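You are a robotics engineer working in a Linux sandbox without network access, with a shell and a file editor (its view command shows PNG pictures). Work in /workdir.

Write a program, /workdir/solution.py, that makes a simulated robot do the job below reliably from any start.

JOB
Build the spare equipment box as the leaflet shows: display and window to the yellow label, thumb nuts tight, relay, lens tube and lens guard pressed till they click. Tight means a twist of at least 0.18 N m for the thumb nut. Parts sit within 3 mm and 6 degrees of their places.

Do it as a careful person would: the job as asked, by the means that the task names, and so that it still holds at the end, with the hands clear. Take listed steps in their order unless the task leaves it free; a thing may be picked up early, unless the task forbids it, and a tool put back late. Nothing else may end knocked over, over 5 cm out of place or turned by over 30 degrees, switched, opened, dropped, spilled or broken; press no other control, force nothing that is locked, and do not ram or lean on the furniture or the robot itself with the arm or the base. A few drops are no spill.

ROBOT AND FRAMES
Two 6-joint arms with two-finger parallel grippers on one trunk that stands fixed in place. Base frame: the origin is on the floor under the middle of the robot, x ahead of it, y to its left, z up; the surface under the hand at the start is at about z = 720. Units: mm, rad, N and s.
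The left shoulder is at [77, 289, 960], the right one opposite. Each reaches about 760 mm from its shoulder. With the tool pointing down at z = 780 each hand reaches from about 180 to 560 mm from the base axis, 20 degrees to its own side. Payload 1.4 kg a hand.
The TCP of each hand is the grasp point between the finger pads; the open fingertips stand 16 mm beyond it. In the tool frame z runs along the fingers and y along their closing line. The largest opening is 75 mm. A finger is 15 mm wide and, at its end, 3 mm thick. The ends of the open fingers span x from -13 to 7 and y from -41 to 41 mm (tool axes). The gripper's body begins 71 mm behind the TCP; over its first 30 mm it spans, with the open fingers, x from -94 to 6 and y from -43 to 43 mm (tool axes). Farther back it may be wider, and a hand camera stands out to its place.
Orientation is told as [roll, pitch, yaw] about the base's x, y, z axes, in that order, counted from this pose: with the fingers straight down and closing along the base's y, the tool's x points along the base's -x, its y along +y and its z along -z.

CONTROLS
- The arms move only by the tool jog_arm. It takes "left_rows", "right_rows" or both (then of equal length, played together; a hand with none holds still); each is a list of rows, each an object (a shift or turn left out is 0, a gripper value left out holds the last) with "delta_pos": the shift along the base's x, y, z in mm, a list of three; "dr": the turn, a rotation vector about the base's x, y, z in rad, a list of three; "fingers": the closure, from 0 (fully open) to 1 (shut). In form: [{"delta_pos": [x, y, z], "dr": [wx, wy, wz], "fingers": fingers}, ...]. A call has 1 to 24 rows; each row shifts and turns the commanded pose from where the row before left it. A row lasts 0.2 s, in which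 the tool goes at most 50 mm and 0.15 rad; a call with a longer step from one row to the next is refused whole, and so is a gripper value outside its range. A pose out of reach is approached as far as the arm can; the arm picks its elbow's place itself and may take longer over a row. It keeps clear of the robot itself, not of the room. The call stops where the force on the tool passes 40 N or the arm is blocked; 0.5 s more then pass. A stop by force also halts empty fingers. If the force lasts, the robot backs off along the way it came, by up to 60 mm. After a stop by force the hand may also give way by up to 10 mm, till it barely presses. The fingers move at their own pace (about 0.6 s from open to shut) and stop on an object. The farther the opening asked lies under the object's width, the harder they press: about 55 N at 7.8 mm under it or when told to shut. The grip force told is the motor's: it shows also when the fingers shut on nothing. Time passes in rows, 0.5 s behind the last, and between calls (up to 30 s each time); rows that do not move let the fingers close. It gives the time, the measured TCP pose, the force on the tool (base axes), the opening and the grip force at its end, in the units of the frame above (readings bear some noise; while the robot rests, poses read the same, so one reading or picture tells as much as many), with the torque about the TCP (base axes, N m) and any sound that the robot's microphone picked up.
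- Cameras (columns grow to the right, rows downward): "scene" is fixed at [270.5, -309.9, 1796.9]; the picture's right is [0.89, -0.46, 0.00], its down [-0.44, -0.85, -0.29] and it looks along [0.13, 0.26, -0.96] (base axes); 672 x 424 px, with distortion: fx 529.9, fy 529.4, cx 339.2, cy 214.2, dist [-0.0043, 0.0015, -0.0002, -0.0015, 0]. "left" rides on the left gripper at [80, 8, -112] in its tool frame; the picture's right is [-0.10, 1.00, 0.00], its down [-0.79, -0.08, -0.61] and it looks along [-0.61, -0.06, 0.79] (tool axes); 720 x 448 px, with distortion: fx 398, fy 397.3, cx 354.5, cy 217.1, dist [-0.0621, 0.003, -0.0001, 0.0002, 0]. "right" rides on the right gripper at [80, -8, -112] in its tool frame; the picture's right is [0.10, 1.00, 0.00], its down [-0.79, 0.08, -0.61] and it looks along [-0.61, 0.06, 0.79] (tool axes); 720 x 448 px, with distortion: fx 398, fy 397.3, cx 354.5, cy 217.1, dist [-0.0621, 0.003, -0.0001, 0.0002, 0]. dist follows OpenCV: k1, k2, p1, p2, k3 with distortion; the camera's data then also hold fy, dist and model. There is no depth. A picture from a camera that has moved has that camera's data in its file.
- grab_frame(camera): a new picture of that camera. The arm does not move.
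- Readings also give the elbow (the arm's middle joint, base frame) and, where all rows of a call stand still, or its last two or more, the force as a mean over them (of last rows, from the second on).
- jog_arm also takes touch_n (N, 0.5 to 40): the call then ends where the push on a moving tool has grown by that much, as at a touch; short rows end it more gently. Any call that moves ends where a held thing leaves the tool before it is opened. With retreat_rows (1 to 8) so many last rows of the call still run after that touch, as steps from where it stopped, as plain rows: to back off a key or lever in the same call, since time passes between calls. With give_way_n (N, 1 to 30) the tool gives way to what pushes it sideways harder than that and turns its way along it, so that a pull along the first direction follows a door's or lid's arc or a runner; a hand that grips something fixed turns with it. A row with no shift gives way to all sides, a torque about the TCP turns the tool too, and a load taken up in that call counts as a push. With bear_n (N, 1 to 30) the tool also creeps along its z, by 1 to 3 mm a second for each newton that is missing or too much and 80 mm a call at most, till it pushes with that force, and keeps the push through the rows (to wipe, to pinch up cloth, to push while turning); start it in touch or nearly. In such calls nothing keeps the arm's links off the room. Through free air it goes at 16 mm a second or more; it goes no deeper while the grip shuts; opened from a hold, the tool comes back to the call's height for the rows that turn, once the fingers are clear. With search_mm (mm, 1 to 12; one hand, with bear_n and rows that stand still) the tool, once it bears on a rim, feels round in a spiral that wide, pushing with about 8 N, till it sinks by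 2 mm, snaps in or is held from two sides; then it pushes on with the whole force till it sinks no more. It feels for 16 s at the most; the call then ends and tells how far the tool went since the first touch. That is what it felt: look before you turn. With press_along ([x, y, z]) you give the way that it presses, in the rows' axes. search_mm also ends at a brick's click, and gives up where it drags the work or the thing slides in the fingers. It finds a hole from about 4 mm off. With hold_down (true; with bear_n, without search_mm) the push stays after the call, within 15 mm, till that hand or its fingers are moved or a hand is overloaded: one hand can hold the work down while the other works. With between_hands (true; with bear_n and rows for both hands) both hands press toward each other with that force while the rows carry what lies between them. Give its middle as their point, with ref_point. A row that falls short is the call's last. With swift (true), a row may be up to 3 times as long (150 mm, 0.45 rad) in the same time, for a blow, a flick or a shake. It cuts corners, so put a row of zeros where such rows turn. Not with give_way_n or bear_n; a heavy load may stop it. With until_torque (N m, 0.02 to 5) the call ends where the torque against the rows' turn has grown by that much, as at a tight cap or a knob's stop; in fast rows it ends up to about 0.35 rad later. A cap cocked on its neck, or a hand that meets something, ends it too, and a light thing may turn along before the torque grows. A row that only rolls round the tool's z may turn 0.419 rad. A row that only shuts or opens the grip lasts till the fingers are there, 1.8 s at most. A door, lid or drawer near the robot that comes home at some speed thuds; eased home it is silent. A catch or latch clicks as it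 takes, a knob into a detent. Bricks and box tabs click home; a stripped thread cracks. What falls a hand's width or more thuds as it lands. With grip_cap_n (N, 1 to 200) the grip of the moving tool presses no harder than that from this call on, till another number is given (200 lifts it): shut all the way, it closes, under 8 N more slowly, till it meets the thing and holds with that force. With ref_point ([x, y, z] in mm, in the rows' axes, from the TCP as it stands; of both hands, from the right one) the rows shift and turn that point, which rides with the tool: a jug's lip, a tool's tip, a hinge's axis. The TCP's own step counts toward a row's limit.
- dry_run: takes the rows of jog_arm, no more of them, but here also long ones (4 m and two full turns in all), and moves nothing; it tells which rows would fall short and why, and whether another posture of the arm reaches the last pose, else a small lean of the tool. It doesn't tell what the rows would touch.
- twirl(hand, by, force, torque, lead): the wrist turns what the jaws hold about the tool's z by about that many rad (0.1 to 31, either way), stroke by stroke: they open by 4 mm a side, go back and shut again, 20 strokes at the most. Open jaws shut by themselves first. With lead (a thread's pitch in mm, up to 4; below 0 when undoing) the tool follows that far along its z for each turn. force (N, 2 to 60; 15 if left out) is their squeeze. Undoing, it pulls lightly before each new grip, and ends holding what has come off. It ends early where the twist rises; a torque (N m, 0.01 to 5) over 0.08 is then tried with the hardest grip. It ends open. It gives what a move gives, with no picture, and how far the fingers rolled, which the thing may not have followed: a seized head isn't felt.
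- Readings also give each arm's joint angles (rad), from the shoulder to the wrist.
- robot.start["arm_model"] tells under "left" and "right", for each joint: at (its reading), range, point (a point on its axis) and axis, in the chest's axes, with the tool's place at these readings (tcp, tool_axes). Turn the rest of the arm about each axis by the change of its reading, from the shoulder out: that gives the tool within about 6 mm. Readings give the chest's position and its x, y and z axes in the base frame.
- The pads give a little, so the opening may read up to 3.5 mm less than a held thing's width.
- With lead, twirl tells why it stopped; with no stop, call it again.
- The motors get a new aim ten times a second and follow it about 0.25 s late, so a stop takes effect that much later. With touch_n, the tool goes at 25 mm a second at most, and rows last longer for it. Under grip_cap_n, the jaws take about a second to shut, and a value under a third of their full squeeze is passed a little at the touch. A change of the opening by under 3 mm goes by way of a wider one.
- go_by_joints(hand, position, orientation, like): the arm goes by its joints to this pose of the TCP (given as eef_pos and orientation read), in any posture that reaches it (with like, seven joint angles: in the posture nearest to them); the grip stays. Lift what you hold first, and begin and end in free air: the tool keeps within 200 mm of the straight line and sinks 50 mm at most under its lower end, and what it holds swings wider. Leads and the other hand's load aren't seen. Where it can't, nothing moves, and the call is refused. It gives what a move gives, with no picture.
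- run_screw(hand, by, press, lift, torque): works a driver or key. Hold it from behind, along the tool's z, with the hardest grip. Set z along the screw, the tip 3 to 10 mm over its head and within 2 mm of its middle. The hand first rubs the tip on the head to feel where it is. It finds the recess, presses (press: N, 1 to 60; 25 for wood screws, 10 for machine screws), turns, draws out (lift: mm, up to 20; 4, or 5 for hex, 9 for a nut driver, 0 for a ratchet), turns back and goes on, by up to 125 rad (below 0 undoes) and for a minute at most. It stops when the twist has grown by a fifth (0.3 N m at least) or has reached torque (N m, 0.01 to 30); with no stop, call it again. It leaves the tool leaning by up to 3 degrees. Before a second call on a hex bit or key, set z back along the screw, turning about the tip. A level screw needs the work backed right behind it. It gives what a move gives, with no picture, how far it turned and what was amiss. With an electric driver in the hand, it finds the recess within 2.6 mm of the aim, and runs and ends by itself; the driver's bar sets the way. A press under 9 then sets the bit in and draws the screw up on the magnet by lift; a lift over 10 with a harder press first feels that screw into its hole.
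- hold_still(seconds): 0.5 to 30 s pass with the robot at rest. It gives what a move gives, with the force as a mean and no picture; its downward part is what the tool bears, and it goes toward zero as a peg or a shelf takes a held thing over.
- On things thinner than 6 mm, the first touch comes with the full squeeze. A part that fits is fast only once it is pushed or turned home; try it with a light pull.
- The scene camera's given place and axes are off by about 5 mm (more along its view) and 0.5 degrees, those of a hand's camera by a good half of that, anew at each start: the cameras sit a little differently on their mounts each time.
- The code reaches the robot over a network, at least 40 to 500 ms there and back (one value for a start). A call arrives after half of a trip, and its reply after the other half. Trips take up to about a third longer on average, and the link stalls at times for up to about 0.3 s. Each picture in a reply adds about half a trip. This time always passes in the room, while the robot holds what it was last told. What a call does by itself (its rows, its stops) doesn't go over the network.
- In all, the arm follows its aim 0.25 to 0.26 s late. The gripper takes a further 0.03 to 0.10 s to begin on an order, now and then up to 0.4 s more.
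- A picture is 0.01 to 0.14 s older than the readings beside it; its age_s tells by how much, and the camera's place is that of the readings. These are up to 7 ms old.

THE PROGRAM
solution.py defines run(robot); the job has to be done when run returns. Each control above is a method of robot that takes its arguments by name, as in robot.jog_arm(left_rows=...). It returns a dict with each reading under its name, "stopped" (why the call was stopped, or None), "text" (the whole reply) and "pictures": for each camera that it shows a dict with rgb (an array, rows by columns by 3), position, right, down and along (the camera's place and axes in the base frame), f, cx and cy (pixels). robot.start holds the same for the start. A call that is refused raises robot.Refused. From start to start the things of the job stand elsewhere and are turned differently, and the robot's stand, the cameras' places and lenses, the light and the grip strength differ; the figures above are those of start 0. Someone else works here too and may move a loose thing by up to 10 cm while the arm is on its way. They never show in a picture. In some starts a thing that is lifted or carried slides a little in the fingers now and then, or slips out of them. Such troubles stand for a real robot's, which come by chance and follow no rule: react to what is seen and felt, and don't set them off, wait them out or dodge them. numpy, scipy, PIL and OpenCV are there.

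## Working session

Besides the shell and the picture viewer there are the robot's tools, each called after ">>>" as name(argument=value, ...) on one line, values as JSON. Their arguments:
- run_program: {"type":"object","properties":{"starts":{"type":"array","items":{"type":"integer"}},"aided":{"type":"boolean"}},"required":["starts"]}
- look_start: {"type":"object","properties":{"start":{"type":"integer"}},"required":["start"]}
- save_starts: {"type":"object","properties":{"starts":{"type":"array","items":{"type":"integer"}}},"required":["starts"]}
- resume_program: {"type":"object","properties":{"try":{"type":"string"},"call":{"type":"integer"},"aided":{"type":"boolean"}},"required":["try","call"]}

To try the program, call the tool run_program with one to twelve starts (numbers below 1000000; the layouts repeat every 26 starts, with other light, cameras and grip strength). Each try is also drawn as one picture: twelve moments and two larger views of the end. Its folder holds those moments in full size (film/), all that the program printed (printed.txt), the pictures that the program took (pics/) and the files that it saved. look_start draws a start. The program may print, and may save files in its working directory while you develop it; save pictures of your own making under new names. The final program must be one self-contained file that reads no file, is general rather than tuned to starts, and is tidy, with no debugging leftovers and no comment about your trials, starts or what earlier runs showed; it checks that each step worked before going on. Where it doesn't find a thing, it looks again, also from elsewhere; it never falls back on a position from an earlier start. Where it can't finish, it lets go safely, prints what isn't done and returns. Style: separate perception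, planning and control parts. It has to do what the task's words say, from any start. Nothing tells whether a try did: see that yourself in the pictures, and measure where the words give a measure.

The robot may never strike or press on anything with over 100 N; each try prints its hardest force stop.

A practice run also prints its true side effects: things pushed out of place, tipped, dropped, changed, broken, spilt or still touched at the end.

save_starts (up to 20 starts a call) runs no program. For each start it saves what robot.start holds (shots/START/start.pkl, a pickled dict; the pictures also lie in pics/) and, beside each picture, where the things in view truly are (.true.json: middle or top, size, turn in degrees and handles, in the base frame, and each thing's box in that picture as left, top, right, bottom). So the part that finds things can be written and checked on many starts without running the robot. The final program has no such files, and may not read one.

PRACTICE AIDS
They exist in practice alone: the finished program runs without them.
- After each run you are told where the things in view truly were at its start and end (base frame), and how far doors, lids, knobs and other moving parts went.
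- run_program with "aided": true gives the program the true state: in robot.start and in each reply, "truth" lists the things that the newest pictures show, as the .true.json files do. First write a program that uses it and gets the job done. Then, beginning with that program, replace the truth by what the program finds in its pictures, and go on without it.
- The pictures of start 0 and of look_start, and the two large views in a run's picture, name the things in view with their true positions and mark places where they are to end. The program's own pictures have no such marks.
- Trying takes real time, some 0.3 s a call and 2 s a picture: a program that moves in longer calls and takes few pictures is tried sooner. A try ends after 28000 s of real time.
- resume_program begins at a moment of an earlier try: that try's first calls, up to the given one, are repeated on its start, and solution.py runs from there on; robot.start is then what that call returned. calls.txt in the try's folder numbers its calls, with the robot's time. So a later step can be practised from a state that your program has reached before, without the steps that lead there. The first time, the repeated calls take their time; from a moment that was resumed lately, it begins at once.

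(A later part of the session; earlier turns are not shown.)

```bash
cd /workdir; cat src/d_view.py src/e_fit.py src/f_belief.py
```

```text
# ======================================================================================
# Perception: pictures
# ======================================================================================

def told_camera(data):
    axes = np.array([data["right"], data["down"], data["along"]], float).T
    return Pose(data["position"], Rotation.from_matrix(axes).as_matrix())


class Picture:
    """A hand's picture with its lens and the arm's readings. Its true poses are set by the belief."""

    def __init__(self, side, data, read, joints, opening):
        self.side, self.read, self.joints, self.opening = side, read, joints, opening
        self.rgb = np.ascontiguousarray(data["rgb"], np.uint8)
        self.focal = np.array([data["f"], data.get("fy", data["f"])], float)
        self.centre = np.array([data["cx"], data["cy"]], float)
        self.dist = np.array(data.get("dist", np.zeros(5)), float)
        self.tool, self.pose = self.read, self.read @ MOUNTS[side]
        self.table = None
        self.free = np.ones(self.rgb.shape[:2], np.uint8)

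    def pixels(self, local):
        """Points of the camera's frame to pixels."""
        depth = np.maximum(local[..., 2], 1.0)
        x, y = local[..., 0] / depth, local[..., 1] / depth
        r2 = np.minimum(x * x + y * y, 2.5)
        k1, k2, p1, p2, k3 = self.dist
        radial = 1 + r2 * (k1 + r2 * (k2 + r2 * k3))
        bent = np.stack([x * radial + 2 * p1 * x * y + p2 * (r2 + 2 * x * x),
                         y * radial + p1 * (r2 + 2 * y * y) + 2 * p2 * x * y], -1)
        return bent * self.focal + self.centre

    def rays(self, pixels):
        """Pixels to directions in the camera's frame."""
        flat = (np.asarray(pixels, float) - self.centre) / self.focal
        ray = np.concatenate([flat, np.ones_like(flat[..., :1])], -1) * 100
        for _ in range(6):
            ray[..., :2] += (pixels - self.pixels(ray)) / self.focal * 100
        return unit(ray)

    def project(self, points):
        return self.pixels(self.pose.inv()(points))

    def on_level(self, pixels, z):
        """Where the rays of these pixels meet the level z."""
        way = self.rays(pixels) @ self.pose.R.T
        return self.pose.p + way * ((z - self.pose.p[2]) / np.minimum(way[..., 2:], -1e-3))

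    def shows(self, pixels):
        """Whether pixels lie in the picture and clear of the gripper."""
        return sample(self.free, pixels, cv2.INTER_NEAREST, cv2.BORDER_CONSTANT) > 0

    def colours(self, pixels):
        return sample(self.rgb, pixels).astype(np.float32)


def sample(image, pixels, way=cv2.INTER_LINEAR, border=cv2.BORDER_REPLICATE):
    shape = pixels.shape[:-1]
    count = int(np.prod(shape))
    grid = np.zeros(((count // 1024 + 1) * 1024, 2), np.float32)
    grid[:count] = np.clip(pixels.reshape(-1, 2), -1e4, 1e4)
    out = cv2.remap(image, grid.reshape(-1, 1024, 2), None, way, borderMode=border)
    return out.reshape((-1,) + image.shape[2:])[:count].reshape(shape + image.shape[2:])


# ======================================================================================
# Perception: fitting shapes to edges
# ======================================================================================

DIRECTIONS = 8
EDGE_STAGES = {"rough": (5, (2.5, 2, 1.5, 1.2, 1, 0.8)), "fine": (2.5, (1, 0.8, 0.7, 0.7))}


def mask_gripper(picture, mount, margin=3):
    """Marks what the hand's own fingers and body cover. mount: the camera in the tool's frame."""
    free = np.ones_like(picture.free)
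    body = np.array([(x, y, z) for x in (8, -94) for y in (-45, 45) for z in (-74, -85)], float)
    rack = np.array([(x, y, z) for x in (8, -94) for y in (-38, 38) for z in (-64, -75)], float)
    for piece in [*finger_pieces(picture.opening), body, rack]:
        corners = picture.pixels(mount.inv()(piece))
        cv2.fillConvexPoly(free, cv2.convexHull(np.round(corners).astype(np.int32)), 0)
    free[[0, -1]] = free[:, [0, -1]] = 0
    picture.free = cv2.erode(free, np.ones((2 * margin + 1,) * 2, np.uint8))


def edge_layers(rgb, free):
    """For each of some directions, how clearly an edge with that normal shows at each pixel (0 to 255)."""
    image = cv2.GaussianBlur(rgb.astype(np.float32), (0, 0), 0.8)
    gx, gy = cv2.Sobel(image, -1, 1, 0, scale=1 / 8), cv2.Sobel(image, -1, 0, 1, scale=1 / 8)
    third = np.full((1, 3), 1 / 3)
    xx, xy, yy = (cv2.transform(a * b, third) for a, b in ((gx, gx), (gx, gy), (gy, gy)))
    floor = (1.0 + 0.012 * cv2.transform(image, third) + 0.5 * cv2.blur(np.sqrt(xx + yy), (15, 15))) ** 2
    for a in np.arange(DIRECTIONS, dtype=np.float32) * np.float32(np.pi / DIRECTIONS):
        across = xx * np.cos(a) ** 2 + xy * np.sin(2 * a) + yy * np.sin(a) ** 2
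        clear = np.maximum(5 * across - 4 * (xx + yy), 0)
        yield (255 * clear / (clear + floor)).astype(np.uint8) * free


def layer_of(normals):
    return np.round(np.arctan2(normals[..., 1], normals[..., 0]) / np.pi * DIRECTIONS).astype(int) % DIRECTIONS


@functools.lru_cache(5)
def edge_maps(picture):
    """The picture's edge layers, once nearly sharp and once spread by some pixels."""
    layers = list(edge_layers(picture.rgb, picture.free))
    return [np.array([cv2.blur(cv2.dilate(m, np.ones((n, n), np.uint8)), (wide, wide)) for m in layers])
            for n, wide in ((1, 3), (5, 5))]


@dataclass
class Edges:
    """Edge points of placed shapes as one picture should show them."""
    points: np.ndarray
    pixels: np.ndarray
    normals: np.ndarray
    group: np.ndarray

    def __len__(self):
        return len(self.points)


def visible(picture, points, blockers):
    """Which points the picture shows, given the shapes that stand in the way."""
    eye, local = picture.pose.p, picture.pose.inv()(points)
    keep, rays = picture.shows(picture.pixels(local)) & (local[:, 2] > 30), unit(points - eye)
    for shape, pose in blockers:
        middle = pose(shape.middle) - eye
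        near = keep & (middle @ middle - (rays @ middle) ** 2 < shape.reach ** 2)
        if near.any():
            back = pose.inv()
            keep[near] = ~shape.hides(back(eye), back(points[near]))
    return keep


def expected_edges(picture, placed, blockers=(), spacing=4.0):
    """placed and blockers are lists of (shape, pose); both hide edges, only the first gives some."""
    eye, points, ways, groups = picture.pose.p, [], [], []
    for number, (shape, pose) in enumerate(placed):
        local_eye = pose.inv()(eye)
        p, way, group = shape.edges(local_eye, spacing * norm(local_eye - shape.middle) / picture.focal[0])
        points.append(pose(p))
        ways.append(way @ pose.R.T)
        groups.append(group + 1000 * number)
    points, ways, groups = np.vstack(points), np.vstack(ways), np.concatenate(groups)
    keep = visible(picture, points, [*placed, *blockers])
    points, pixels = points[keep], picture.project(points[keep])
    along = unit(picture.project(points + 0.3 * ways[keep]) - pixels)
    return Edges(points, pixels, along[:, ::-1] * (1, -1), groups[keep])


def pixel_rates(picture, points, centre):
    """How the pixels of points move with a twist of them about centre: an array n x 2 x 6."""
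    base = picture.project(points)
    shift = np.stack([(picture.project(points + 0.05 * e) - base) / 0.05 for e in np.eye(3)], -1)
    return np.concatenate([shift, np.cross((points - centre)[:, None], shift)], -1)


def edge_support(picture, pixels, normals, slack):
    """The clearness (0 to 1) of edges at pixels (... x n x 2); with slack, within some pixels of them."""
    maps = edge_maps(picture)[int(slack)]
    u = np.clip(pixels[..., 0] + 0.5, 0, maps.shape[2] - 1).astype(np.int32)
    v = np.clip(pixels[..., 1] + 0.5, 0, maps.shape[1] - 1).astype(np.int32)
    return maps.ravel()[(layer_of(normals) * maps.shape[1] + v) * maps.shape[2] + u] / np.float32(255)


def edge_candidates(picture, edges, reach, most=4):
    """Looks along each normal. Gives the offsets of the clearest steps in colour and their weights."""
    offsets = np.arange(-reach - 1.5, reach + 1.6, 0.5)
    normal = edges.normals[:, None, None]
    grid = (edges.pixels[:, None, None] + offsets[:, None, None] * normal
            + np.array([-1.2, 0, 1.2])[:, None] * normal[..., ::-1] * (1, -1))
    profile = picture.colours(grid).mean(2)
    step = np.sqrt(((profile[:, 3:] - profile[:, :-3]) ** 2).mean(2))
    step = (step[:, 1:] + step[:, :-1]) / 2
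    floor = 2.5 + 0.03 * profile[:, 2:-2].mean(2)
    a, b, c = step[:, :-2], step[:, 1:-1], step[:, 2:]
    strongest = cv2.dilate(step, np.ones((1, 11), np.uint8))[:, 1:-1]
    weight = (b >= a) * (b > c) * b ** 2 / (b ** 2 + floor[:, 1:-1] ** 2) * np.minimum(1.6 * b / (strongest + 1e-6), 1) ** 2
    weight = weight * picture.shows(grid[:, 3:-3, 1])
    place = offsets[3:-3] + 0.25 * (a - c) / np.minimum(a - 2 * b + c, -1e-6)
    best = np.argsort(-weight, 1)[:, :most]
    weight = np.take_along_axis(weight, best, 1)
    return np.take_along_axis(place, best, 1) * (weight > 0), weight


def settle(rates, offsets, weights, start, widths, pull):
    """Robust least squares for rates @ x = one of each row's offsets, with a unit prior about -pull."""
    x = start
    for width in widths:
        miss = offsets - (rates @ x)[:, None]
        share = weights * np.exp(-0.5 * (miss / width) ** 2)
        pick = share.argmax(1)[:, None]
        w = np.take_along_axis(share, pick, 1)[:, 0]
        target = np.take_along_axis(offsets, pick, 1)[:, 0]
        information = (rates.T * w) @ rates / max(width, 1.0) ** 2 + np.eye(len(x))
        x = np.linalg.solve(information, (rates.T * w) @ target / max(width, 1.0) ** 2 - pull)
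    return x, agreement(rates @ x, offsets, weights, widths[-1]), information


def agreement(moved, offsets, weights, width):
    return (weights * np.exp(-0.5 * ((offsets - moved[:, None]) / width) ** 2)).max(1)


@dataclass
class Fit:
    """A shape's pose as seen, the share of its edges that show there, and their number."""
    pose: Pose
    score: float = 0.0
    count: int = 0

    @property
    def weight(self):
        return self.score * self.count / (self.count + 25)


def fit_shape(pictures, shape, pose, freedom, blockers=(), centre=None, search=1):
    """Moves a shape onto its edges in pictures whose cameras are known.

    freedom (6 x k) holds the twists about centre that are one standard deviation each.
    It is first sought in as many pictures as `search` says."""
    centre = pose(shape.middle) if centre is None else centre
    total, fit = np.zeros(freedom.shape[1]), Fit(pose)
    for stage in ("search", "rough", "fine", "fine")[0 if search else 1:]:
        views = [(p, expected_edges(p, [(shape, fit.pose)], blockers)) for p in pictures]
        views = [(p, e, pixel_rates(p, e.points, centre + freedom[:3] @ total) @ freedom) for p, e in views if len(e) > 5]
        if not views:
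            return Fit(pose)
        if stage == "search":
            total = search_edges(sorted(views, key=lambda view: -len(view[1]))[:search])
        else:
            reach, widths = EDGE_STAGES[stage]
            across = np.vstack([(e.normals[:, :, None] * rates).sum(1) for _, e, rates in views])
            offsets, weights = map(np.vstack, zip(*[edge_candidates(p, e, reach) for p, e, _ in views]))
            step, share, _ = settle(across, offsets, weights, 0 * total, widths, total)
            total, fit.score, fit.count = total + step, float(share.mean()), len(share)
        fit.pose = pose.moved(freedom @ total, centre)
    return fit


def search_edges(views):
    """The best of many trial moves, drawn ever closer round the best ones so far.

    views holds pictures, each with its expected edges and the rates at which their pixels move."""
    draw = np.random.default_rng(0)
    picks = [draw.permutation(len(edges))[:max(160 // len(views), 70)] for _, edges, _ in views]
    rates = np.vstack([view[2][some] for view, some in zip(views, picks)])
    _, wide, ways = np.linalg.svd(rates.reshape(2 * len(rates), -1) / np.sqrt(len(rates)), full_matrices=False)
    k = int(min((wide > 0.8).sum(), 6))
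    if norm(wide[:k]) < 1.5:
        return np.zeros(rates.shape[2])
    views = [(picture, edges.pixels[some].astype(np.float32), edges.normals[some], (own[some] @ ways[:k].T).reshape(-1, k).T.astype(np.float32))
             for (picture, edges, own), some in zip(views, picks)]
    trials = np.vstack([np.zeros(k), 1.3 * draw.normal(size=(int(np.clip(25 * norm(wide[:k]) ** 1.5, 150, 4000)), k))])
    for slack, radius in [(True, 3.0)] * (1 + 3 * (wide[k - 1] > 2 and k > 4)) + [(True, 1.5), (False, 0.8), (False, 0)]:
        support = sum(edge_support(picture, pixels + (trials.astype(np.float32) @ own).reshape(len(trials), -1, 2), normals, slack).sum(1)
                      for picture, pixels, normals, own in views)
        best = trials[np.argsort(0.004 * (trials ** 2).sum(1) - support / len(rates))[:8]]
        trials = np.vstack([best, best.repeat(30, 0) + draw.normal(size=(240, k)) * np.minimum(radius / wide[:k], 0.6)])
    return best[0] @ ways[:k]


def freedom_of(shift, turn):
    """Independent shifts (mm) and turns (degrees) about the base's axes, as standard deviations."""
    sizes = np.concatenate([np.broadcast_to(shift, 3), np.radians(np.broadcast_to(turn, 3))])
    return np.diag(sizes)[:, sizes > 0]


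# ======================================================================================
# Perception: what is believed about the hands and the parts
# ======================================================================================

COUNTS = {"bracket": 1, "damper": 4, "plate": 1, "gauge": 1, "relay": 1, "cell": 1, "drier": 1, "tube": 1,
          "sleeve": 4, "hood": 1, "nut": 4, "guard": 1}
# How the joints give under the arm's weight: the turn at a middle posture, and its change with the posture.
SAG, SAG_POSTURE = np.radians([0, 0.58, -0.27, 1.15, 0, 0]), np.array([0, 0.8, 1.1, 1.0, 0, 0])
SAG_RATE = np.array([0, 0.0042, -0.0033, -0.0088, -0.0125, 0])
# The readings are zeroed near this tool pose; that shifts and tips each arm's frame.
ZEROED_AT, FRAME_TWIST = (0.0, 390.0, 780.0), np.array([4.5, 0, 0.6, 0, -0.0143, 0])
OFFSET_SPREAD = np.radians([0.5, 0.45, 0.35, 2.2, 1.7, 2.2])
MOUNT_SPREAD = np.array([2.3, 2.0, 2.3, 0.004, 0.004, 0.01])
DRIFT_SPREAD = np.radians([0.13, 0.12, 0.15, 0.2, 0.12, 0.1])
STRETCHED_SPREAD = np.radians([0, 0.3, 0.5, 0.4, 0, 0])
FRAME_SPREAD = np.array([0.8, 0.8, 1.0, 0.003, 0.006, 0.001])
DOUBTED = 2


@dataclass(eq=False)
class Thing:
    """One part. `where` is "lost", "table", "held" or "built"; `slot` points into the belief.

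    `lie` is its turn from upright if it leans or has toppled; `misses` counts the last pictures that failed to show it;
    `fast` tells that it has clicked home or has been tightened."""
    kind: str
    slot: slice
    z: float = TABLE_Z
    where: str = "lost"
    lie: np.ndarray = None
    misses: int = 0
    fast: bool = False

    @property
    def shape(self):
        return SHAPES[self.kind]


class Belief:
    """A Kalman filter over each hand's errors and each part's place and turn.

    A hand has lasting joint offsets, a twist of its camera on the mount, a drift of the joints that
    changes with the posture, and a twist of the whole arm's frame."""

    def __init__(self):
        self.hands = {side: slice(24 * n, 24 * n + 24) for n, side in enumerate(SIDES)}
        kinds = [kind for kind, count in COUNTS.items() for _ in range(count)]
        self.things = [Thing(kind, slice(48 + 3 * n, 51 + 3 * n)) for n, kind in enumerate(kinds)]
        self.last_joints = {side: np.zeros(6) for side in SIDES}
        self.zeroed = {side: polar_tool(side, *ZEROED_AT) for side in SIDES}
        self.forget()

    def forget(self):
        self.mean = np.zeros(48 + 3 * len(self.things))
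        self.doubt(dict.fromkeys(SIDES, 1.0), 1.0)
        for thing in self.things:
            thing.where = "lost"

    def doubt(self, shares, shift):
        """Keeps the values, but allows each hand this share of its whole spread and each part this shift."""
        root = np.diag(np.concatenate([OFFSET_SPREAD, MOUNT_SPREAD, DRIFT_SPREAD, FRAME_SPREAD] * 2
                                      + [(shift, shift, shift / 150)] * len(self.things)))
        for side, tool in self.zeroed.items():
            hand = self.hands[side]
            root[hand, hand][18:21, :6] = -joint_twists(side, inverse(side, tool), tool.p)[:3] * OFFSET_SPREAD
            root[hand] *= shares[side]
        self.cov = root @ root.T

    def errors(self, side):
        """The hand's joint offsets, mount twist, drift and frame twist."""
        return self.mean[self.hands[side]].reshape(4, 6)

    def offsets(self, side, joints):
        return SAG + SAG_RATE * (joints - SAG_POSTURE) + self.errors(side)[0] + self.errors(side)[2]

    def frame(self, side):
        return Pose().moved(FRAME_TWIST + self.errors(side)[3], self.zeroed[side].p)

    def mount(self, side):
        return MOUNTS[side].moved(self.errors(side)[1], MOUNTS[side].p)

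    def true_tool(self, side, read, joints):
        return self.frame(side) @ forward(side, joints + self.offsets(side, joints)) @ forward(side, joints).inv() @ read

    def joints_at(self, side, tool):
        """The true joint angles and their readings when the hand truly has this pose, or None."""
        q = inverse(side, self.frame(side).inv() @ tool)
        return None if q is None else (q, q - self.offsets(side, q - self.offsets(side, q)))

    def aim(self, picture):
        """Sets the picture's camera where it is believed to have been."""
        side = picture.side
        picture.tool = self.true_tool(side, picture.read, picture.joints)
        picture.pose = picture.tool @ self.mount(side)

    def of_kind(self, kind):
        return [thing for thing in self.things if thing.kind == kind]

    def standing(self, without=()):
        return [thing for thing in self.things if thing.where in ("table", "built") and thing not in without]

    def assembly(self):
        """The bracket and all that is built on it."""
        return self.of_kind("bracket") + [thing for thing in self.things if thing.where == "built"]

    def pose(self, thing):
        x, y, yaw = self.mean[thing.slot]
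        return Pose((x, y, thing.z), rot_z(yaw) if thing.lie is None else rot_z(yaw) @ thing.lie)

    def placed(self, things):
        return [(thing.shape, self.pose(thing)) for thing in things]

    def put(self, thing, pose, where="table", shift=2.0, turn=1.5):
        """Starts a part afresh at a pose that is known to `shift` mm and `turn` degrees."""
        pose = head_up(thing.kind, pose)
        thing.z, thing.where, thing.lie, thing.misses = pose.p[2], where, pose.R if pose.lean > 0.03 else None, 0
        self.mean[thing.slot] = *pose.p[:2], pose.yaw if thing.lie is None else 0.0
        self.cov[thing.slot] = self.cov[:, thing.slot] = 0
        self.cov[thing.slot, thing.slot] = np.diag([shift, shift, np.radians(turn)]) ** 2

    def loosen(self, things, shift, turn):
        """Allows that these parts have moved as one."""
        centre, rates = self.pose(things[0]).p, np.zeros((len(self.mean), 3))
        for thing in things:
            x, y, _ = self.pose(thing).p - centre
            rates[thing.slot] = np.array([[1, 0, -y], [0, 1, x], [0, 0, 1]]) * (shift, shift, np.radians(turn))
        self.cov += rates @ rates.T

    def move_assembly(self, pose):
        """Puts the bracket at this pose, and all that is built on it along with it."""
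        things = self.assembly()
        change = pose @ self.pose(things[0]).inv()
        for thing in things:
            self.put(thing, change @ self.pose(thing), "table" if thing is things[0] else "built", 0.5, 0.3)
        self.loosen(things, 2.0, 1.5)

    def turn_round(self, thing):
        """Gives a part half a turn where it stands."""
        if thing.kind == "bracket":
            self.move_assembly(self.pose(thing) @ Pose(R=rot_z(np.pi)))
        else:
            self.mean[thing.slot.stop - 1] += np.pi

    def note_joints(self, side, joints):
        """The drift fades as the posture changes; the first joint's play changes at the least move."""
        change = np.abs(joints - self.last_joints[side])
        self.last_joints[side] = joints
        keep = np.full(6, np.exp(-change.sum() / 1.5 - 0.02))
        keep[0] = min(keep[0], max(1 - change[0] / 0.02, 0.6 * keep[0]))
        drift = np.arange(len(self.mean))[self.hands[side]][12:18]
        self.mean[drift] *= keep
        self.cov[drift] *= keep[:, None]
        self.cov[:, drift] *= keep
        spread = DRIFT_SPREAD + STRETCHED_SPREAD * np.clip((EASY_ELBOW + 0.15 - joints[2]) / 0.3, 0, 1)
        self.cov[drift, drift] += (1 - keep ** 2) * spread ** 2

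    def shake(self, side, times):
        """Allows that the hand lies farther from where it is believed than it mostly does."""
        drift = np.arange(len(self.mean))[self.hands[side]][12:18]
        self.cov[drift, drift] += (times * DRIFT_SPREAD) ** 2

    def camera_rates(self, picture):
        """How the camera's twist about its lens depends on the state: an array 6 x n."""
        side = picture.side
        joints = joint_twists(side, picture.joints + self.offsets(side, picture.joints), picture.pose.p)
        frame, rates = np.eye(6), np.zeros((6, len(self.mean)))
        frame[:3, 3:] = np.cross(np.eye(3), picture.pose.p - self.zeroed[side].p).T
        rates[:, self.hands[side]] = np.hstack([joints, np.kron(np.eye(2), picture.tool.R), joints, frame])
        return rates

    def edge_rates(self, picture, edges, things):
        """How the pixels of edges depend on the state: an array n x 2 x state."""
        rates = -pixel_rates(picture, edges.points, picture.pose.p) @ self.camera_rates(picture)
        for number, thing in enumerate(things):
            own = edges.group // 1000 == number
            rates[own, :, thing.slot] = pixel_rates(picture, edges.points[own], self.pose(thing).p)[..., [0, 1, 5]]
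        return rates

    def observe(self, picture, blockers=(), ignored=()):
        """Fits all standing parts to the picture's edges. Gives each seen part's (score, edge count)."""
        self.aim(picture)
        things = [t for t in self.standing(ignored) if in_view(picture, t.shape, self.pose(t))]
        blockers = [*blockers, *self.placed(self.standing([*things, *ignored]))]
        start, root = self.mean.copy(), np.linalg.cholesky(self.cov + 1e-12 * np.eye(len(self.cov)))
        size, scores, trusted = len(start), {}, np.ones(len(things))
        total = np.zeros(size + 3 * len(things))
        for stage in ("search", "rough", "fine", "fine") if things else ():
            edges = expected_edges(picture, self.placed(things), blockers)
            if len(edges) < 8:
                self.mean = start
                break
            rates, owner = self.edge_rates(picture, edges, things) @ root, edges.group // 1000
            if stage == "search":
                total[:size] = search_edges([(picture, edges, rates)])
            else:
                across = np.hstack([(edges.normals[:, :, None] * rates).sum(1), model_slack(edges, len(things))])
                reach, widths = EDGE_STAGES[stage]
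                offsets, weights = edge_candidates(picture, edges, reach)
                total[size:] = 0
                step, share, information = settle(across, offsets, weights * trusted[owner, None], 0 * total, widths, total)
                total += step
                share = agreement(across @ step, offsets, weights, widths[-1])
                scores = {t: (float(share[owner == n].mean()), int((owner == n).sum()))
                          for n, t in enumerate(things) if (owner == n).any()}
                trusted = np.array([np.clip((scores.get(t, (0,))[0] - 0.2) / 0.2, 0.001, 1) for t in things])
            self.mean = start + root @ total[:size]
            self.aim(picture)
        else:
            if things:
                self.cov = root @ np.linalg.inv(information)[:size, :size] @ root.T
        self.aim(picture)
        return scores


def follow_load(picture, shape, pose):
    """Fits a held part anew. It mostly stays put, but it may have slid down and swung in the fingers."""
    def fit(shift, turn, search=1):
        freedom = np.kron(np.eye(2), picture.tool.R) @ freedom_of(shift, turn)
        return fit_shape([picture], shape, pose, freedom, centre=picture.tool(PINCH), search=search)

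    best = fit((0.3, 0.3, 0.3), (0.2, 0.5, 0.2), search=0)
    for shift, turn, margin in (((0.5, 0.3, 4.5), (0.3, 2, 0.3), 0.05), ((3, 0.3, 6), (0.3, 9, 0.3), 0.2)):
        slid = fit(shift, turn)
        if slid.score > best.score + margin and norm(picture.project(slid.pose(shape.middle)) - picture.project(pose(shape.middle))) > 1.5:
            best = slid
        if best.score > 0.5:
            break
    return best


def model_slack(edges, count, pixels=0.3):
    """Lets each part's edges shift and swell a little in each picture, since no model is exact."""
    slack = np.zeros((len(edges), count, 3))
    for number in range(count):
        own = edges.group // 1000 == number
        if own.any():
            outward = unit(edges.pixels[own] - edges.pixels[own].mean(0))
            slack[own, number] = pixels * np.column_stack([edges.normals[own], (edges.normals[own] * outward).sum(1)])
    return slack.reshape(len(edges), -1)


def in_view(picture, shape, pose):
    middle = picture.pose.inv()(pose(shape.middle))
    if middle[2] < 30:
        return False
    margin = shape.reach / middle[2] * picture.focal[0]
    pixel = picture.pixels(middle)
    return bool((pixel > -margin).all() and (pixel < np.array(picture.free.shape[::-1]) + margin).all())
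```

```bash
cd /workdir; cat src/g_detect.py src/h_survey.py
```

```text
# ======================================================================================
# Perception: finding parts by colour and outline
# ======================================================================================

# Colours are told against the table's: log(red / green), log(blue / green), log(brightness).
ANY = 9.0
TONES = {
    "black": ((-0.1, 0.35), (-0.1, 0.3), (-ANY, -0.95)),
    "charcoal": ((0.03, 0.35), (0.0, 0.25), (-ANY, -0.25)),
    "grey": ((0.0, 0.25), (0.02, 0.22), (-0.35, ANY)),
    "white": ((-0.02, 0.3), (-0.05, 0.22), (0.1, ANY)),
    "yellow": ((0.05, 0.55), (-ANY, -0.28), (-ANY, ANY)),
    "orange": ((0.5, 1.15), (-ANY, -0.18), (-ANY, ANY)),
    "red": ((0.55, ANY), (-0.3, 0.3), (-ANY, ANY)),
    "green": ((-ANY, -0.22), (-ANY, -0.22), (-ANY, ANY)),
    "slate": ((-0.32, -0.02), (0.14, 0.45), (-1.1, ANY)),
    "blue": ((-ANY, -0.2), (0.22, ANY), (-ANY, ANY)),
    "table": ((-0.13, 0.085), (-0.13, 0.085), (-1.1, 0.9)),
}
# Where each kind shows which colour: (colours, radius, height, on a side or on top, middle).
PAINTS = {
    "damper": [("black", 9.9, 8, "side"), ("black charcoal grey", 6.7, 14.7, "top")],
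    "sleeve": [("white", 5.2, 45.6, "top")],
    "nut": [("yellow", 8.5, 13.9, "top"), ("yellow", 12.4, 9, "side")],
    "guard": [("yellow", 8.5, 13.2, "top"), ("yellow", 12.9, 7, "side")],
    "cell": [("green", 6.8, 12, "side"), ("green", 6.8, 24, "side")],
    "drier": [("slate", 8.8, 17, "side"), ("white", 4, 32.8, "top")],
    "tube": [("red", 7.8, 13, "side"), ("red", 6.4, 23.8, "top")],
    "relay": [("orange", 6, 30.1, "top")],
    "gauge": [("grey white", 14, 35.4, "top"), ("red black charcoal", 1.5, 41.5, "top")],
    "plate": [("blue", 12, 4.4, "top", GAUGE_SEAT)],
    "hood": [("grey white", 10, 49.6, "top", (40, 0)), ("grey white", 10, 49.6, "top", (-40, 0)),
             ("black charcoal", 3, 66.9, "top", (0, HOOD_HANDLE_Y))],
    "bracket": [("grey white", 28, 19.3, "top")],
}
# For the small kinds: the colours of the blob that gives one away, its radius and its height.
BLOBS = {"damper": ("black charcoal", 9, 9), "nut": ("yellow", 12, 10), "guard": ("yellow", 12, 9),
         "cell": ("green", 6.5, 17), "drier": ("slate", 6, 8), "tube": ("red", 7.5, 14),
         "relay": ("orange", 10, 24), "sleeve": (None, 7, 45.6)}
# The colours that a part shows when it has toppled.
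BODIES = {"damper": "black charcoal", "sleeve": "white grey", "nut": "yellow", "guard": "yellow", "cell": "green",
          "drier": "slate white", "tube": "red", "relay": "orange", "gauge": "grey white black charcoal"}
# For the large kinds: the height of the face whose outline gives one away.
FACES = {"bracket": 19.3, "hood": 49.6, "plate": 4.4, "gauge": 35.4}


class Grid:
    """Square cells over a part of the table. Maps on it have a row for each y and a column for each x."""

    def __init__(self, low, high, cell=2.0):
        self.low, self.cell = np.array(low, float), cell
        self.size = tuple(int(n) for n in np.ceil((np.array(high) - self.low) / cell / 8) * 8)

    def place(self, column, row):
        return self.low + self.cell * np.stack([column, row], -1)

    def cells(self, points):
        return (points[..., :2] - self.low) / self.cell

    def points(self):
        return self.place(*np.meshgrid(*map(np.arange, self.size)))

    def pixels(self, picture, z):
        """Each cell's pixel at the level z, and whether the picture shows it."""
        coarse = self.place(*np.meshgrid(*[np.arange(-4.5, n + 8, 8) for n in self.size]))
        local = picture.pose.inv()(np.dstack([coarse, np.full(coarse.shape[:2], z)]))
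        pixels = np.where(local[..., 2:] > 40, picture.pixels(local), -1e4).astype(np.float32)
        pixels = cv2.resize(pixels, None, fx=8, fy=8)[8:-8, 8:-8]
        return pixels, cv2.remap(picture.free, pixels, None, cv2.INTER_NEAREST)


WORK_AREA = Grid((180, -720), (860, 520))
FLOOR = Grid((20, -800), (908, 760), 1.0)


def table_colour(pictures):
    """The table's colour as one camera sees it."""
    points = Grid((260, -540), (700, 320), 16).points.reshape(-1, 2)
    points = np.column_stack([points, np.full(len(points), TABLE_Z)])
    return np.median(np.vstack([p.colours(p.project(points[visible(p, points, ())])) for p in pictures]), 0)


def tones_of(picture, rgb):
    r, g, b = np.moveaxis(np.log((rgb + np.float32(6)) / (picture.table + 6).astype(np.float32)), -1, 0)
    return r - g, b - g, (r + g + b) / 3


def likeness(tones, names):
    """How well tones match one of the named colours, from 0 to 1."""
    def one(name):
        inside = [np.minimum(tone - low, high - tone) / soft
                  for tone, (low, high), soft in zip(tones, TONES[name], (0.06, 0.06, 0.2))]
        return np.clip(np.minimum.reduce(inside) + 0.5, 0, 1)
    return np.maximum.reduce([one(name) for name in names.split()])


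def paint_points(pose, eye, radius, z, face, middle=(0, 0)):
    """Points on a ring of a part's side or top, as far as it faces the eye."""
    away = pose.inv()(eye)
    a = np.arctan2(away[1], away[0]) + np.linspace(-1, 1, 9) * (0.7 if face == "side" else 2.8)
    points = pose(np.column_stack([middle[0] + radius * np.cos(a), middle[1] + radius * np.sin(a), 0 * a + z]))
    return points if face == "side" or away[2] > z + 0.2 * norm(away) else points[:0]


def seen_tones(picture, points, blockers=()):
    return tones_of(picture, picture.colours(picture.project(points[visible(picture, points, blockers)])))


def colour_match(pictures, kind, pose, blockers=()):
    """How well the pictures show the kind's colours at this pose, from 0 to 1."""
    shape, matches = SHAPES[kind], []
    core = pose(shape.middle + 0.6 * (shape.hulls[0] - shape.middle))
    for names, *place in [(BODIES[kind],)] if toppled(pose) else PAINTS[kind]:
        values = np.concatenate([likeness(seen_tones(p, paint_points(pose, p.pose.p, *place) if place else core, blockers), names)
                                 for p in pictures])
        if len(values):
            matches.append((values.sum() + 0.5) / (len(values) + 1))
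    return float(np.mean(matches) + min(matches)) / 2 if matches else 0.5


def ring_mean(image, cell, inner, outer):
    n = int(outer / cell + 1)
    radius = np.hypot(*np.mgrid[-n:n + 1, -n:n + 1]) * cell
    kernel = np.clip(np.minimum(outer - radius, radius - inner) / cell + 0.5, 0, 1)
    return cv2.filter2D(image, -1, (kernel / kernel.sum()).astype(np.float32))


def peaks(image, width, least, most):
    """Columns and rows of the highest local maxima."""
    rows, columns = np.nonzero((image >= cv2.dilate(image, np.ones((width, width), np.uint8))) & (image > least))
    order = np.argsort(-image[rows, columns])[:most]
    return columns[order], rows[order]


def blob_map(picture, kind, grid, level):
    """How much each cell looks like a blob of a small part's colour and size, and whether it shows well."""
    names, radius, z = BLOBS[kind]
    pixels, shown = grid.pixels(picture, level + z)
    tones = tones_of(picture, cv2.remap(picture.rgb, pixels, None, cv2.INTER_LINEAR))
    if names:
        cue = cv2.GaussianBlur(likeness(tones, names) * shown, (0, 0), 0.3 * radius / grid.cell)
        value = ring_mean(cue, grid.cell, -9, radius) - 1.2 * ring_mean(cue, grid.cell, 1.7 * radius, 2.2 * radius)
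    else:
        hole, rim, outside = (ring_mean(tones[2], grid.cell, *r) for r in ((-9, 2), (4, 6.5), (8.5, 11)))
        value = cv2.dilate(2 * (rim - np.maximum(hole, outside)) * (rim > -0.1), np.ones((3, 3), np.uint8))
    shown = shown * (np.hypot(*(grid.points - picture.pose.p[:2]).T).T < 1.8 * (picture.pose.p[2] - TABLE_Z))
    return np.clip(value, 0, 1) * shown, shown


def blob_guesses(pictures, kind, grid, level):
    """Poses at which the pictures, taken together, show a blob of a small part's colour and size."""
    values, shown = map(sum, zip(*(blob_map(picture, kind, grid, level) for picture in pictures)))
    value = cv2.blur((values / (shown + 0.5)).astype(np.float32), (3, 3))
    return [upright(*place, level) for place in grid.place(*peaks(value, 7, 0.06, 2 * COUNTS[kind] + 6))]


def outline_guesses(pictures, grid, points, ways, colours=None, most=10):
    """Level moves that bring an outline, and the colours inside it, to where the pictures taken together show them."""
    sums, tints, weights = 0.0, 0.0, 0.4
    for picture in pictures:
        pixels, shown = grid.pixels(picture, np.median(points[:, 2]))
        shown = cv2.erode(shown, np.ones((3, 3), np.uint8))
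        flat = cv2.remap(picture.rgb, pixels, None, cv2.INTER_LINEAR, borderMode=cv2.BORDER_REPLICATE)
        sums = sums + np.array([cv2.dilate(layer, np.ones((3, 3), np.uint8)) for layer in edge_layers(flat, shown)], np.float32)
        tints = tints + shown * (0.3 + 0.7 * likeness(tones_of(picture, flat), colours) if colours else 1.0)
        weights = weights + shown.astype(np.float32)
    layers = np.pad(sums / weights / 255, ((0, 0), (64, 64), (64, 64)))
    best, best_yaw = np.zeros(grid.size[::-1], np.float32), np.zeros(grid.size[::-1])
    for yaw in np.linspace(-np.pi, np.pi, 2 * int(max(0.6 * np.hypot(*points[:, :2].T).max(), 12)), endpoint=False):
        shifts = np.round(points @ rot_z(yaw).T / grid.cell).astype(int) + 64
        value = np.zeros_like(best)
        for (column, row, _), layer in zip(shifts, layer_of(ways @ rot_z(yaw + np.pi / 2).T)):
            value += layers[layer, row:row + grid.size[1], column:column + grid.size[0]]
        best_yaw[value > best] = yaw
        best = np.maximum(best, value)
    best = best / len(points) * (cv2.blur((tints / weights).astype(np.float32), (5, 5)) if colours else 1)
    columns, rows = peaks(cv2.blur(best, (3, 3)), 11, 0.15, most)
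    return [upright(*place, 0.0, yaw) for place, yaw in zip(grid.place(columns, rows), best_yaw[rows, columns])]


def face_guesses(pictures, kind, grid, level=TABLE_Z, most=10):
    """Poses at which the outline of a large part's face shows."""
    points, ways, _ = SHAPES[kind].edges(1e4 * UP, 9.0)
    face = np.abs(points[:, 2] - FACES[kind]) < 0.1
    return [move.raised(level) for move in outline_guesses(pictures, grid, points[face] + level * UP, ways[face], most=most)]


def toppled_guesses(pictures, kind, grid, level, lie):
    """Poses at which the outline shows that a part has from above when it lies so."""
    pose = resting(kind, lie, level * UP)
    points, ways, _ = SHAPES[kind].edges(pose.inv()(1e4 * UP), 3.0)
    return [move @ pose for move in outline_guesses(pictures, grid, pose(points), ways @ pose.R.T, BODIES[kind], 5)]


def best_views(pictures, shape, pose, blockers, most=5):
    """The pictures that show most of a shape from nearest."""
    corners = pose(shape.corners)
    worth = {p: visible(p, corners, blockers).mean() ** 2 / norm(p.pose.p - pose.p) for p in pictures if in_view(p, shape, pose)}
    return sorted((p for p in worth if worth[p] > 0), key=worth.get, reverse=True)[:most]


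def check_guess(pictures, kind, guess, blockers=()):
    """Fits a part near a guessed pose. The fit's score also counts its colours."""
    shape = SHAPES[kind]
    pictures = best_views(pictures, shape, guess, blockers)
    if not pictures or colour_match(pictures, kind, guess, blockers) < 0.12:
        return Fit(guess)
    freedom = freedom_of((3, 3, 0), (0, 0, 3)) if kind in FACES else freedom_of((3.5, 3.5, 2), (0, 0, 12))
    fit = fit_shape(pictures, shape, guess, freedom, blockers)
    rise = fit.pose.p[2] - guess.p[2]
    return Fit(fit.pose.raised(-rise * (abs(rise) < 3)), fit.score * colour_match(pictures, kind, fit.pose, blockers), fit.count)


def check_leaning(pictures, kind, guess, blockers):
    """Fits a part that may lean any way. A lean too small to be sure of is left out."""
    shape, pose = SHAPES[kind], guess
    pictures = best_views(pictures, shape, guess, blockers, 4)
    for shift, turn in (((6, 6, 9), (12, 12, 5)), (3, 5)):
        fit = fit_shape(pictures, shape, pose, freedom_of(shift, turn), blockers, search=4)
        pose = fit.pose
    if not fit.count or footing(kind, pose)[2] < TABLE_Z - 4:
        return Fit(guess)
    if norm(vector_of(pose.R @ levelled(kind, pose).R.T)) < 0.035 + 1.5 / shape.reach:
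        pose = levelled(kind, pose)
    return Fit(pose, fit.score * colour_match(pictures, kind, pose, blockers), fit.count)


def distinct(items, place_of, distance):
    """Those items that lie farther than the distance from all kept before them."""
    kept = []
    for item in items:
        if all(norm(place_of(item)[:2] - place_of(other)[:2]) > distance for other in kept):
            kept.append(item)
    return kept


def ranked(fits, kind):
    fits = sorted((fit for fit in fits if fit.count), key=lambda fit: -fit.weight)
    return distinct(fits, lambda fit: footing(kind, fit.pose), 10)


def find(pictures, kind, grid=WORK_AREA, blockers=(), level=TABLE_Z):
    """All places that look like an upright part of this kind on this level, the likeliest first."""
    guesses = (face_guesses if kind in FACES else blob_guesses)(pictures, kind, grid, level)
    yaws = np.arange(6) * np.pi / 6 if kind == "relay" else (0, np.pi) if kind in ("plate", "hood") else (0,)
    return ranked((check_guess(pictures, kind, g @ Pose(R=rot_z(yaw)), blockers) for g in guesses for yaw in yaws), kind)


def find_toppled(pictures, kind, grid, blockers, level):
    """All places that look like a toppled part of this kind on this level, the likeliest first."""
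    guesses = [guess for lie in LIES[kind] for guess in toppled_guesses(pictures, kind, grid, level, lie)]
    if kind not in LIKE_ENDS:
        guesses += [guess.moved((0, 0, 0, 0, 0, np.pi), footing(kind, guess)) for guess in guesses]
    return ranked((check_guess(pictures, kind, guess, blockers) for guess in guesses), kind)


# ======================================================================================
# Perception: the whole table
# ======================================================================================

FOUND, SURE = 0.3, 0.55
LOW_LEVELS = [TABLE_Z, TABLE_Z + 8]
OWN_STRIP = 200.0
# The marked area on a part's front side: half its width, its y, its least and greatest height.
FRONTS = {"bracket": (28, -52.4, 7, 14), "gauge": (34, -19.4, 6, 34)}


def overall(scores):
    """How well a whole picture agreed with the belief."""
    return sum(score * count for score, count in scores.values()) / (sum(count for _, count in scores.values()) + 20)


def bracket_sightings(pictures):
    """Pictures and fits of what looks like the bracket while the cameras are only roughly known, the likeliest first."""
    doubtful, middle = [], WORK_AREA.points.mean((0, 1))
    centres = {picture: picture.on_level(picture.centre - (0, 60), TABLE_Z)[:2] for picture in pictures}
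    for picture, centre in sorted(centres.items(), key=lambda entry: norm(entry[1] - middle)):
        guesses = face_guesses([picture], "bracket", Grid(centre - 330, centre + 330, 3.0), most=3)
        fits = [fit_shape([picture], SHAPES["bracket"], guess, freedom_of(*spreads))
                for guess in guesses if colour_match([picture], "bracket", guess) > 0.2
                for spreads in (((4, 4, 6), (1.5, 1.5, 2)), ((6, 6, 10), 3))]
        fit = max((fit for fit in fits if fit.count > 150), key=lambda fit: fit.weight, default=Fit(None))
        if fit.weight > 0.6:
            yield picture, fit
        elif fit.weight > 0.38:
            doubtful.append((picture, fit))
    yield from sorted(doubtful, key=lambda entry: -entry[1].weight)


def calibrate(belief, pictures, first=None):
    """Learns from those pictures that agree with the parts known so far, and gives them."""
    def shown(picture):
        belief.aim(picture)
        return np.inf if picture is first else len(expected_edges(picture, belief.placed(belief.standing())))

    used = []
    for picture in 2 * sorted(pictures, key=shown, reverse=True):
        if picture not in used:
            belief.note_joints(picture.side, picture.joints)
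            kept = belief.mean.copy(), belief.cov.copy()
            if overall(belief.observe(picture)) > 0.4:
                used.append(picture)
            else:
                belief.mean, belief.cov = kept
                belief.aim(picture)
    return used


def is_free(kind, pose, placed):
    """Whether no known part is in the place of this one."""
    points = pose(SHAPES[kind].middle + 0.5 * (SHAPES[kind].corners - SHAPES[kind].middle))
    return all((shape.distance(there.inv()(points)) < 2).mean() < 0.2 for shape, there in placed)


def name_parts(belief, pictures, kinds, level=TABLE_Z):
    """Finds the lost parts of these kinds. A place that looks like two kinds goes to the one that it suits better."""
    lost, known = [t for t in belief.things if t.where == "lost" and t.kind in kinds], belief.placed(belief.standing())
    fits = {kind: [fit for fit in find(pictures, kind, blockers=known, level=level) if fit.weight > FOUND and is_free(kind, fit.pose, known)]
            for kind in {thing.kind for thing in lost}}
    places = distinct([fit.pose.p for found in fits.values() for fit in found], lambda place: place, 10)
    table = [[next((fit for fit in fits[thing.kind] if norm(fit.pose.p[:2] - place[:2]) <= 10), Fit(None))
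              for place in places] for thing in lost]
    weights = np.reshape([[fit.weight for fit in row] for row in table], (len(lost), len(places)))
    for row, column in zip(*linear_sum_assignment(weights, maximize=True)):
        if weights[row, column] > 0:
            belief.put(lost[row], table[row][column].pose)


def anchor(belief, pictures, first, fit):
    """Learns the hands' errors from the large parts, starting at one sighting of the bracket.

    Gives whether other pictures of both hands bear it out."""
    belief.put(belief.of_kind("bracket")[0], upright(*fit.pose.p[:2], yaw=fit.pose.yaw), shift=25, turn=4)
    own, shares = [p for p in pictures if p.side == first.side], {side: 0.4 if side == first.side else 1.0 for side in SIDES}
    if len(calibrate(belief, own, first)) < 3:
        return False
    belief.doubt(shares, 3.0)
    calibrate(belief, own, first)
    name_parts(belief, own, FACES)
    sides = [picture.side for picture in calibrate(belief, pictures)]
    return min(map(sides.count, SIDES)) > 2


def map_table(belief, pictures):
    """Works out the hands' errors and the parts' places together. Gives whether the bracket was found."""
    for first, fit in itertools.islice(bracket_sightings(pictures), 5):
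        if anchor(belief, pictures, first, fit):
            break
        belief.forget()
        for picture in pictures:
            belief.aim(picture)
    else:
        return False
    for kinds, level in ((FACES, TABLE_Z), (BLOBS, TABLE_Z), *((COUNTS, level) for level in LOW_LEVELS)):
        if any(thing.where == "lost" and thing.kind in kinds for thing in belief.things):
            name_parts(belief, pictures, kinds, level)
            belief.doubt(dict.fromkeys(SIDES, 0.4), 2.0)
            calibrate(belief, pictures)
    return True


def levels_near(belief, thing):
    """The heights on which a part may have come to rest round the place where it was."""
    under = [t for t in belief.standing([thing]) if t.kind in FACES and norm((belief.pose(t).p - belief.pose(thing).p)[:2]) < t.shape.radius + 60]
    levels = LOW_LEVELS + [t.z + FACES[t.kind] for t in under] + [TABLE_Z + 25, TABLE_Z + 50]
    return LOW_LEVELS if thing.kind == "bracket" else distinct(levels, lambda level: np.array([level, 0]), 7)


def locate(belief, pictures, thing, grid, levels, guesses=()):
    """The best fit of a part that may stand, lie or lean at about any of these levels, or be at a guessed pose."""
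    def best_of(fits):
        return max((fit for fit in fits if is_free(kind, fit.pose, others)), key=lambda fit: fit.weight, default=Fit(None))

    kind = thing.kind
    others = belief.placed(belief.standing(belief.assembly() if kind == "bracket" else [thing]))
    found = [[check_guess(pictures, kind, guess, others) for guess in guesses]]
    found += [way(pictures, kind, grid, others, level) for level in levels for way in (find, find_toppled)]
    best = best_of(itertools.chain(*found))
    if best.weight > SURE or kind == "bracket":
        return best
    starts = sorted((fit for fits in found[1:] for fit in fits[:2]), key=lambda fit: -fit.weight)[:5]
    turns = (0, np.pi) if kind not in LIKE_ENDS else (0,)
    leaning = best_of(check_leaning(pictures, kind, fit.pose.moved((0, 0, 0, 0, 0, turn), footing(kind, fit.pose)), others)
                      for fit in starts for turn in turns)
    return leaning if leaning.weight > best.weight + 0.07 else best


def display_match(colours):
    """How much a patch with one sample a millimetre looks like the gauge's framed display."""
    pattern = np.ones((23, 63), np.float32)
    pattern[2:-1, 1:] = 0
    pattern[4:-3, 3:50] = 0.8
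    brightness = np.log(colours.mean(2) + 6)
    return cv2.matchTemplate(brightness, cv2.GaussianBlur(pattern, (0, 0), 1.2), cv2.TM_CCOEFF_NORMED).max()


def front_evidence(pictures, kind, pose, blockers):
    """Above 0 if the front's mark shows on the side where this pose has it, below 0 if it belongs on the other."""
    half, y, low, high = FRONTS[kind]
    x, z = np.meshgrid(np.arange(-half, half + 1), np.arange(low, high + 1))
    mark, total = np.dstack([x, np.full(x.shape, y), z]), 0.0
    for picture, (sign, turned) in itertools.product(pictures, ((1, pose), (-1, pose @ Pose(R=rot_z(np.pi))))):
        eye = turned.inv()(picture.pose.p) - mark.mean((0, 1))
        detail = picture.focal[0] * -eye[1] / (eye @ eye)
        if detail > 0.25 and visible(picture, turned(mark[::3, ::3].reshape(-1, 3)), blockers).mean() > 0.9:
            colours = picture.colours(picture.project(turned(mark)))
            match = display_match(colours) if kind == "gauge" else likeness(tones_of(picture, colours), "yellow").mean()
            total += sign * min(detail / 0.5, 1) * np.clip((match - 0.4) / 0.3, -1, 1)
    return total


def table_pixels(picture):
    """Where the table's colour shows, and the glare into which it fades without an edge."""
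    tones = tones_of(picture, cv2.blur(picture.rgb, (3, 3)))
    tinted = likeness(tones, "table") > 0.5
    steps = cv2.morphologyEx(cv2.GaussianBlur(picture.rgb, (0, 0), 1.5), cv2.MORPH_GRADIENT, np.ones((3, 3), np.uint8))
    _, regions = cv2.connectedComponents((steps.max(2) < 7).astype(np.uint8) * picture.free, connectivity=4)
    share = np.bincount(regions.ravel(), tinted.ravel()) / np.bincount(regions.ravel())
    return tinted | ((regions > 0) & (share[regions] > 0.15) & (tones[2] > 0))


def table_votes(picture, placed):
    """For each pixel, its votes for and against the bare table. A known part counts a little for it."""
    table = table_pixels(picture)
    votes = np.dstack([5 * table, 5 * ~table, ~table]).astype(np.uint8)
    for shape, pose in placed:
        for hull in shape.hulls if in_view(picture, shape, pose) else ():
            outline = cv2.convexHull(np.round(picture.project(pose(hull))).astype(np.int32))
            cv2.fillConvexPoly(votes, outline, (1, 0, 0))
            cv2.polylines(votes, [outline], True, (1, 0, 0), 7)
    return votes * picture.free[..., None]


def clutter_map(pictures, placed):
    """On the floor's grid: how high other things stand on each cell, and whether it is bare table.

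    A cell is filled up to the first level through which the table shows. What fewer than two pictures
    speak for is taken to be of middling height at the most."""
    grid = Grid(FLOOR.low, FLOOR.low + FLOOR.size, 3.0)
    levels = np.array([0, 12, 22, 35, 50, 70, 100, 140, 200, 280], np.float32)
    votes = np.zeros((len(levels), *grid.size[::-1], 3), np.int16)
    for picture in pictures:
        ballot = table_votes(picture, placed)
        votes += np.array([cv2.remap(ballot, grid.pixels(picture, TABLE_Z + level)[0], None, cv2.INTER_NEAREST) for level in levels])
    clear, filled, witnesses = np.moveaxis(votes, -1, 0)
    empty = (4 * clear > filled) | ((witnesses < 2) & (levels[:, None, None] >= 70))
    empty[-1] = True
    heights = cv2.morphologyEx(levels[empty.argmax(0)], cv2.MORPH_OPEN, np.ones((2, 2), np.uint8))
    x, y = grid.points[0, :, 0], grid.points[:, 0, 1]
    front_edge = x[(x < 330) & ((heights[np.abs(y) < 450] > 0).mean(0) > 0.6)].max(initial=FLOOR.low[0])
    beyond = np.broadcast_to(x < max(front_edge + 12, OWN_STRIP), heights.shape)
    maps = np.where(beyond, 0, heights), ((heights == 0) & ~beyond).astype(np.uint8)
    return [cv2.resize(image, FLOOR.size, interpolation=cv2.INTER_NEAREST) for image in maps]
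```

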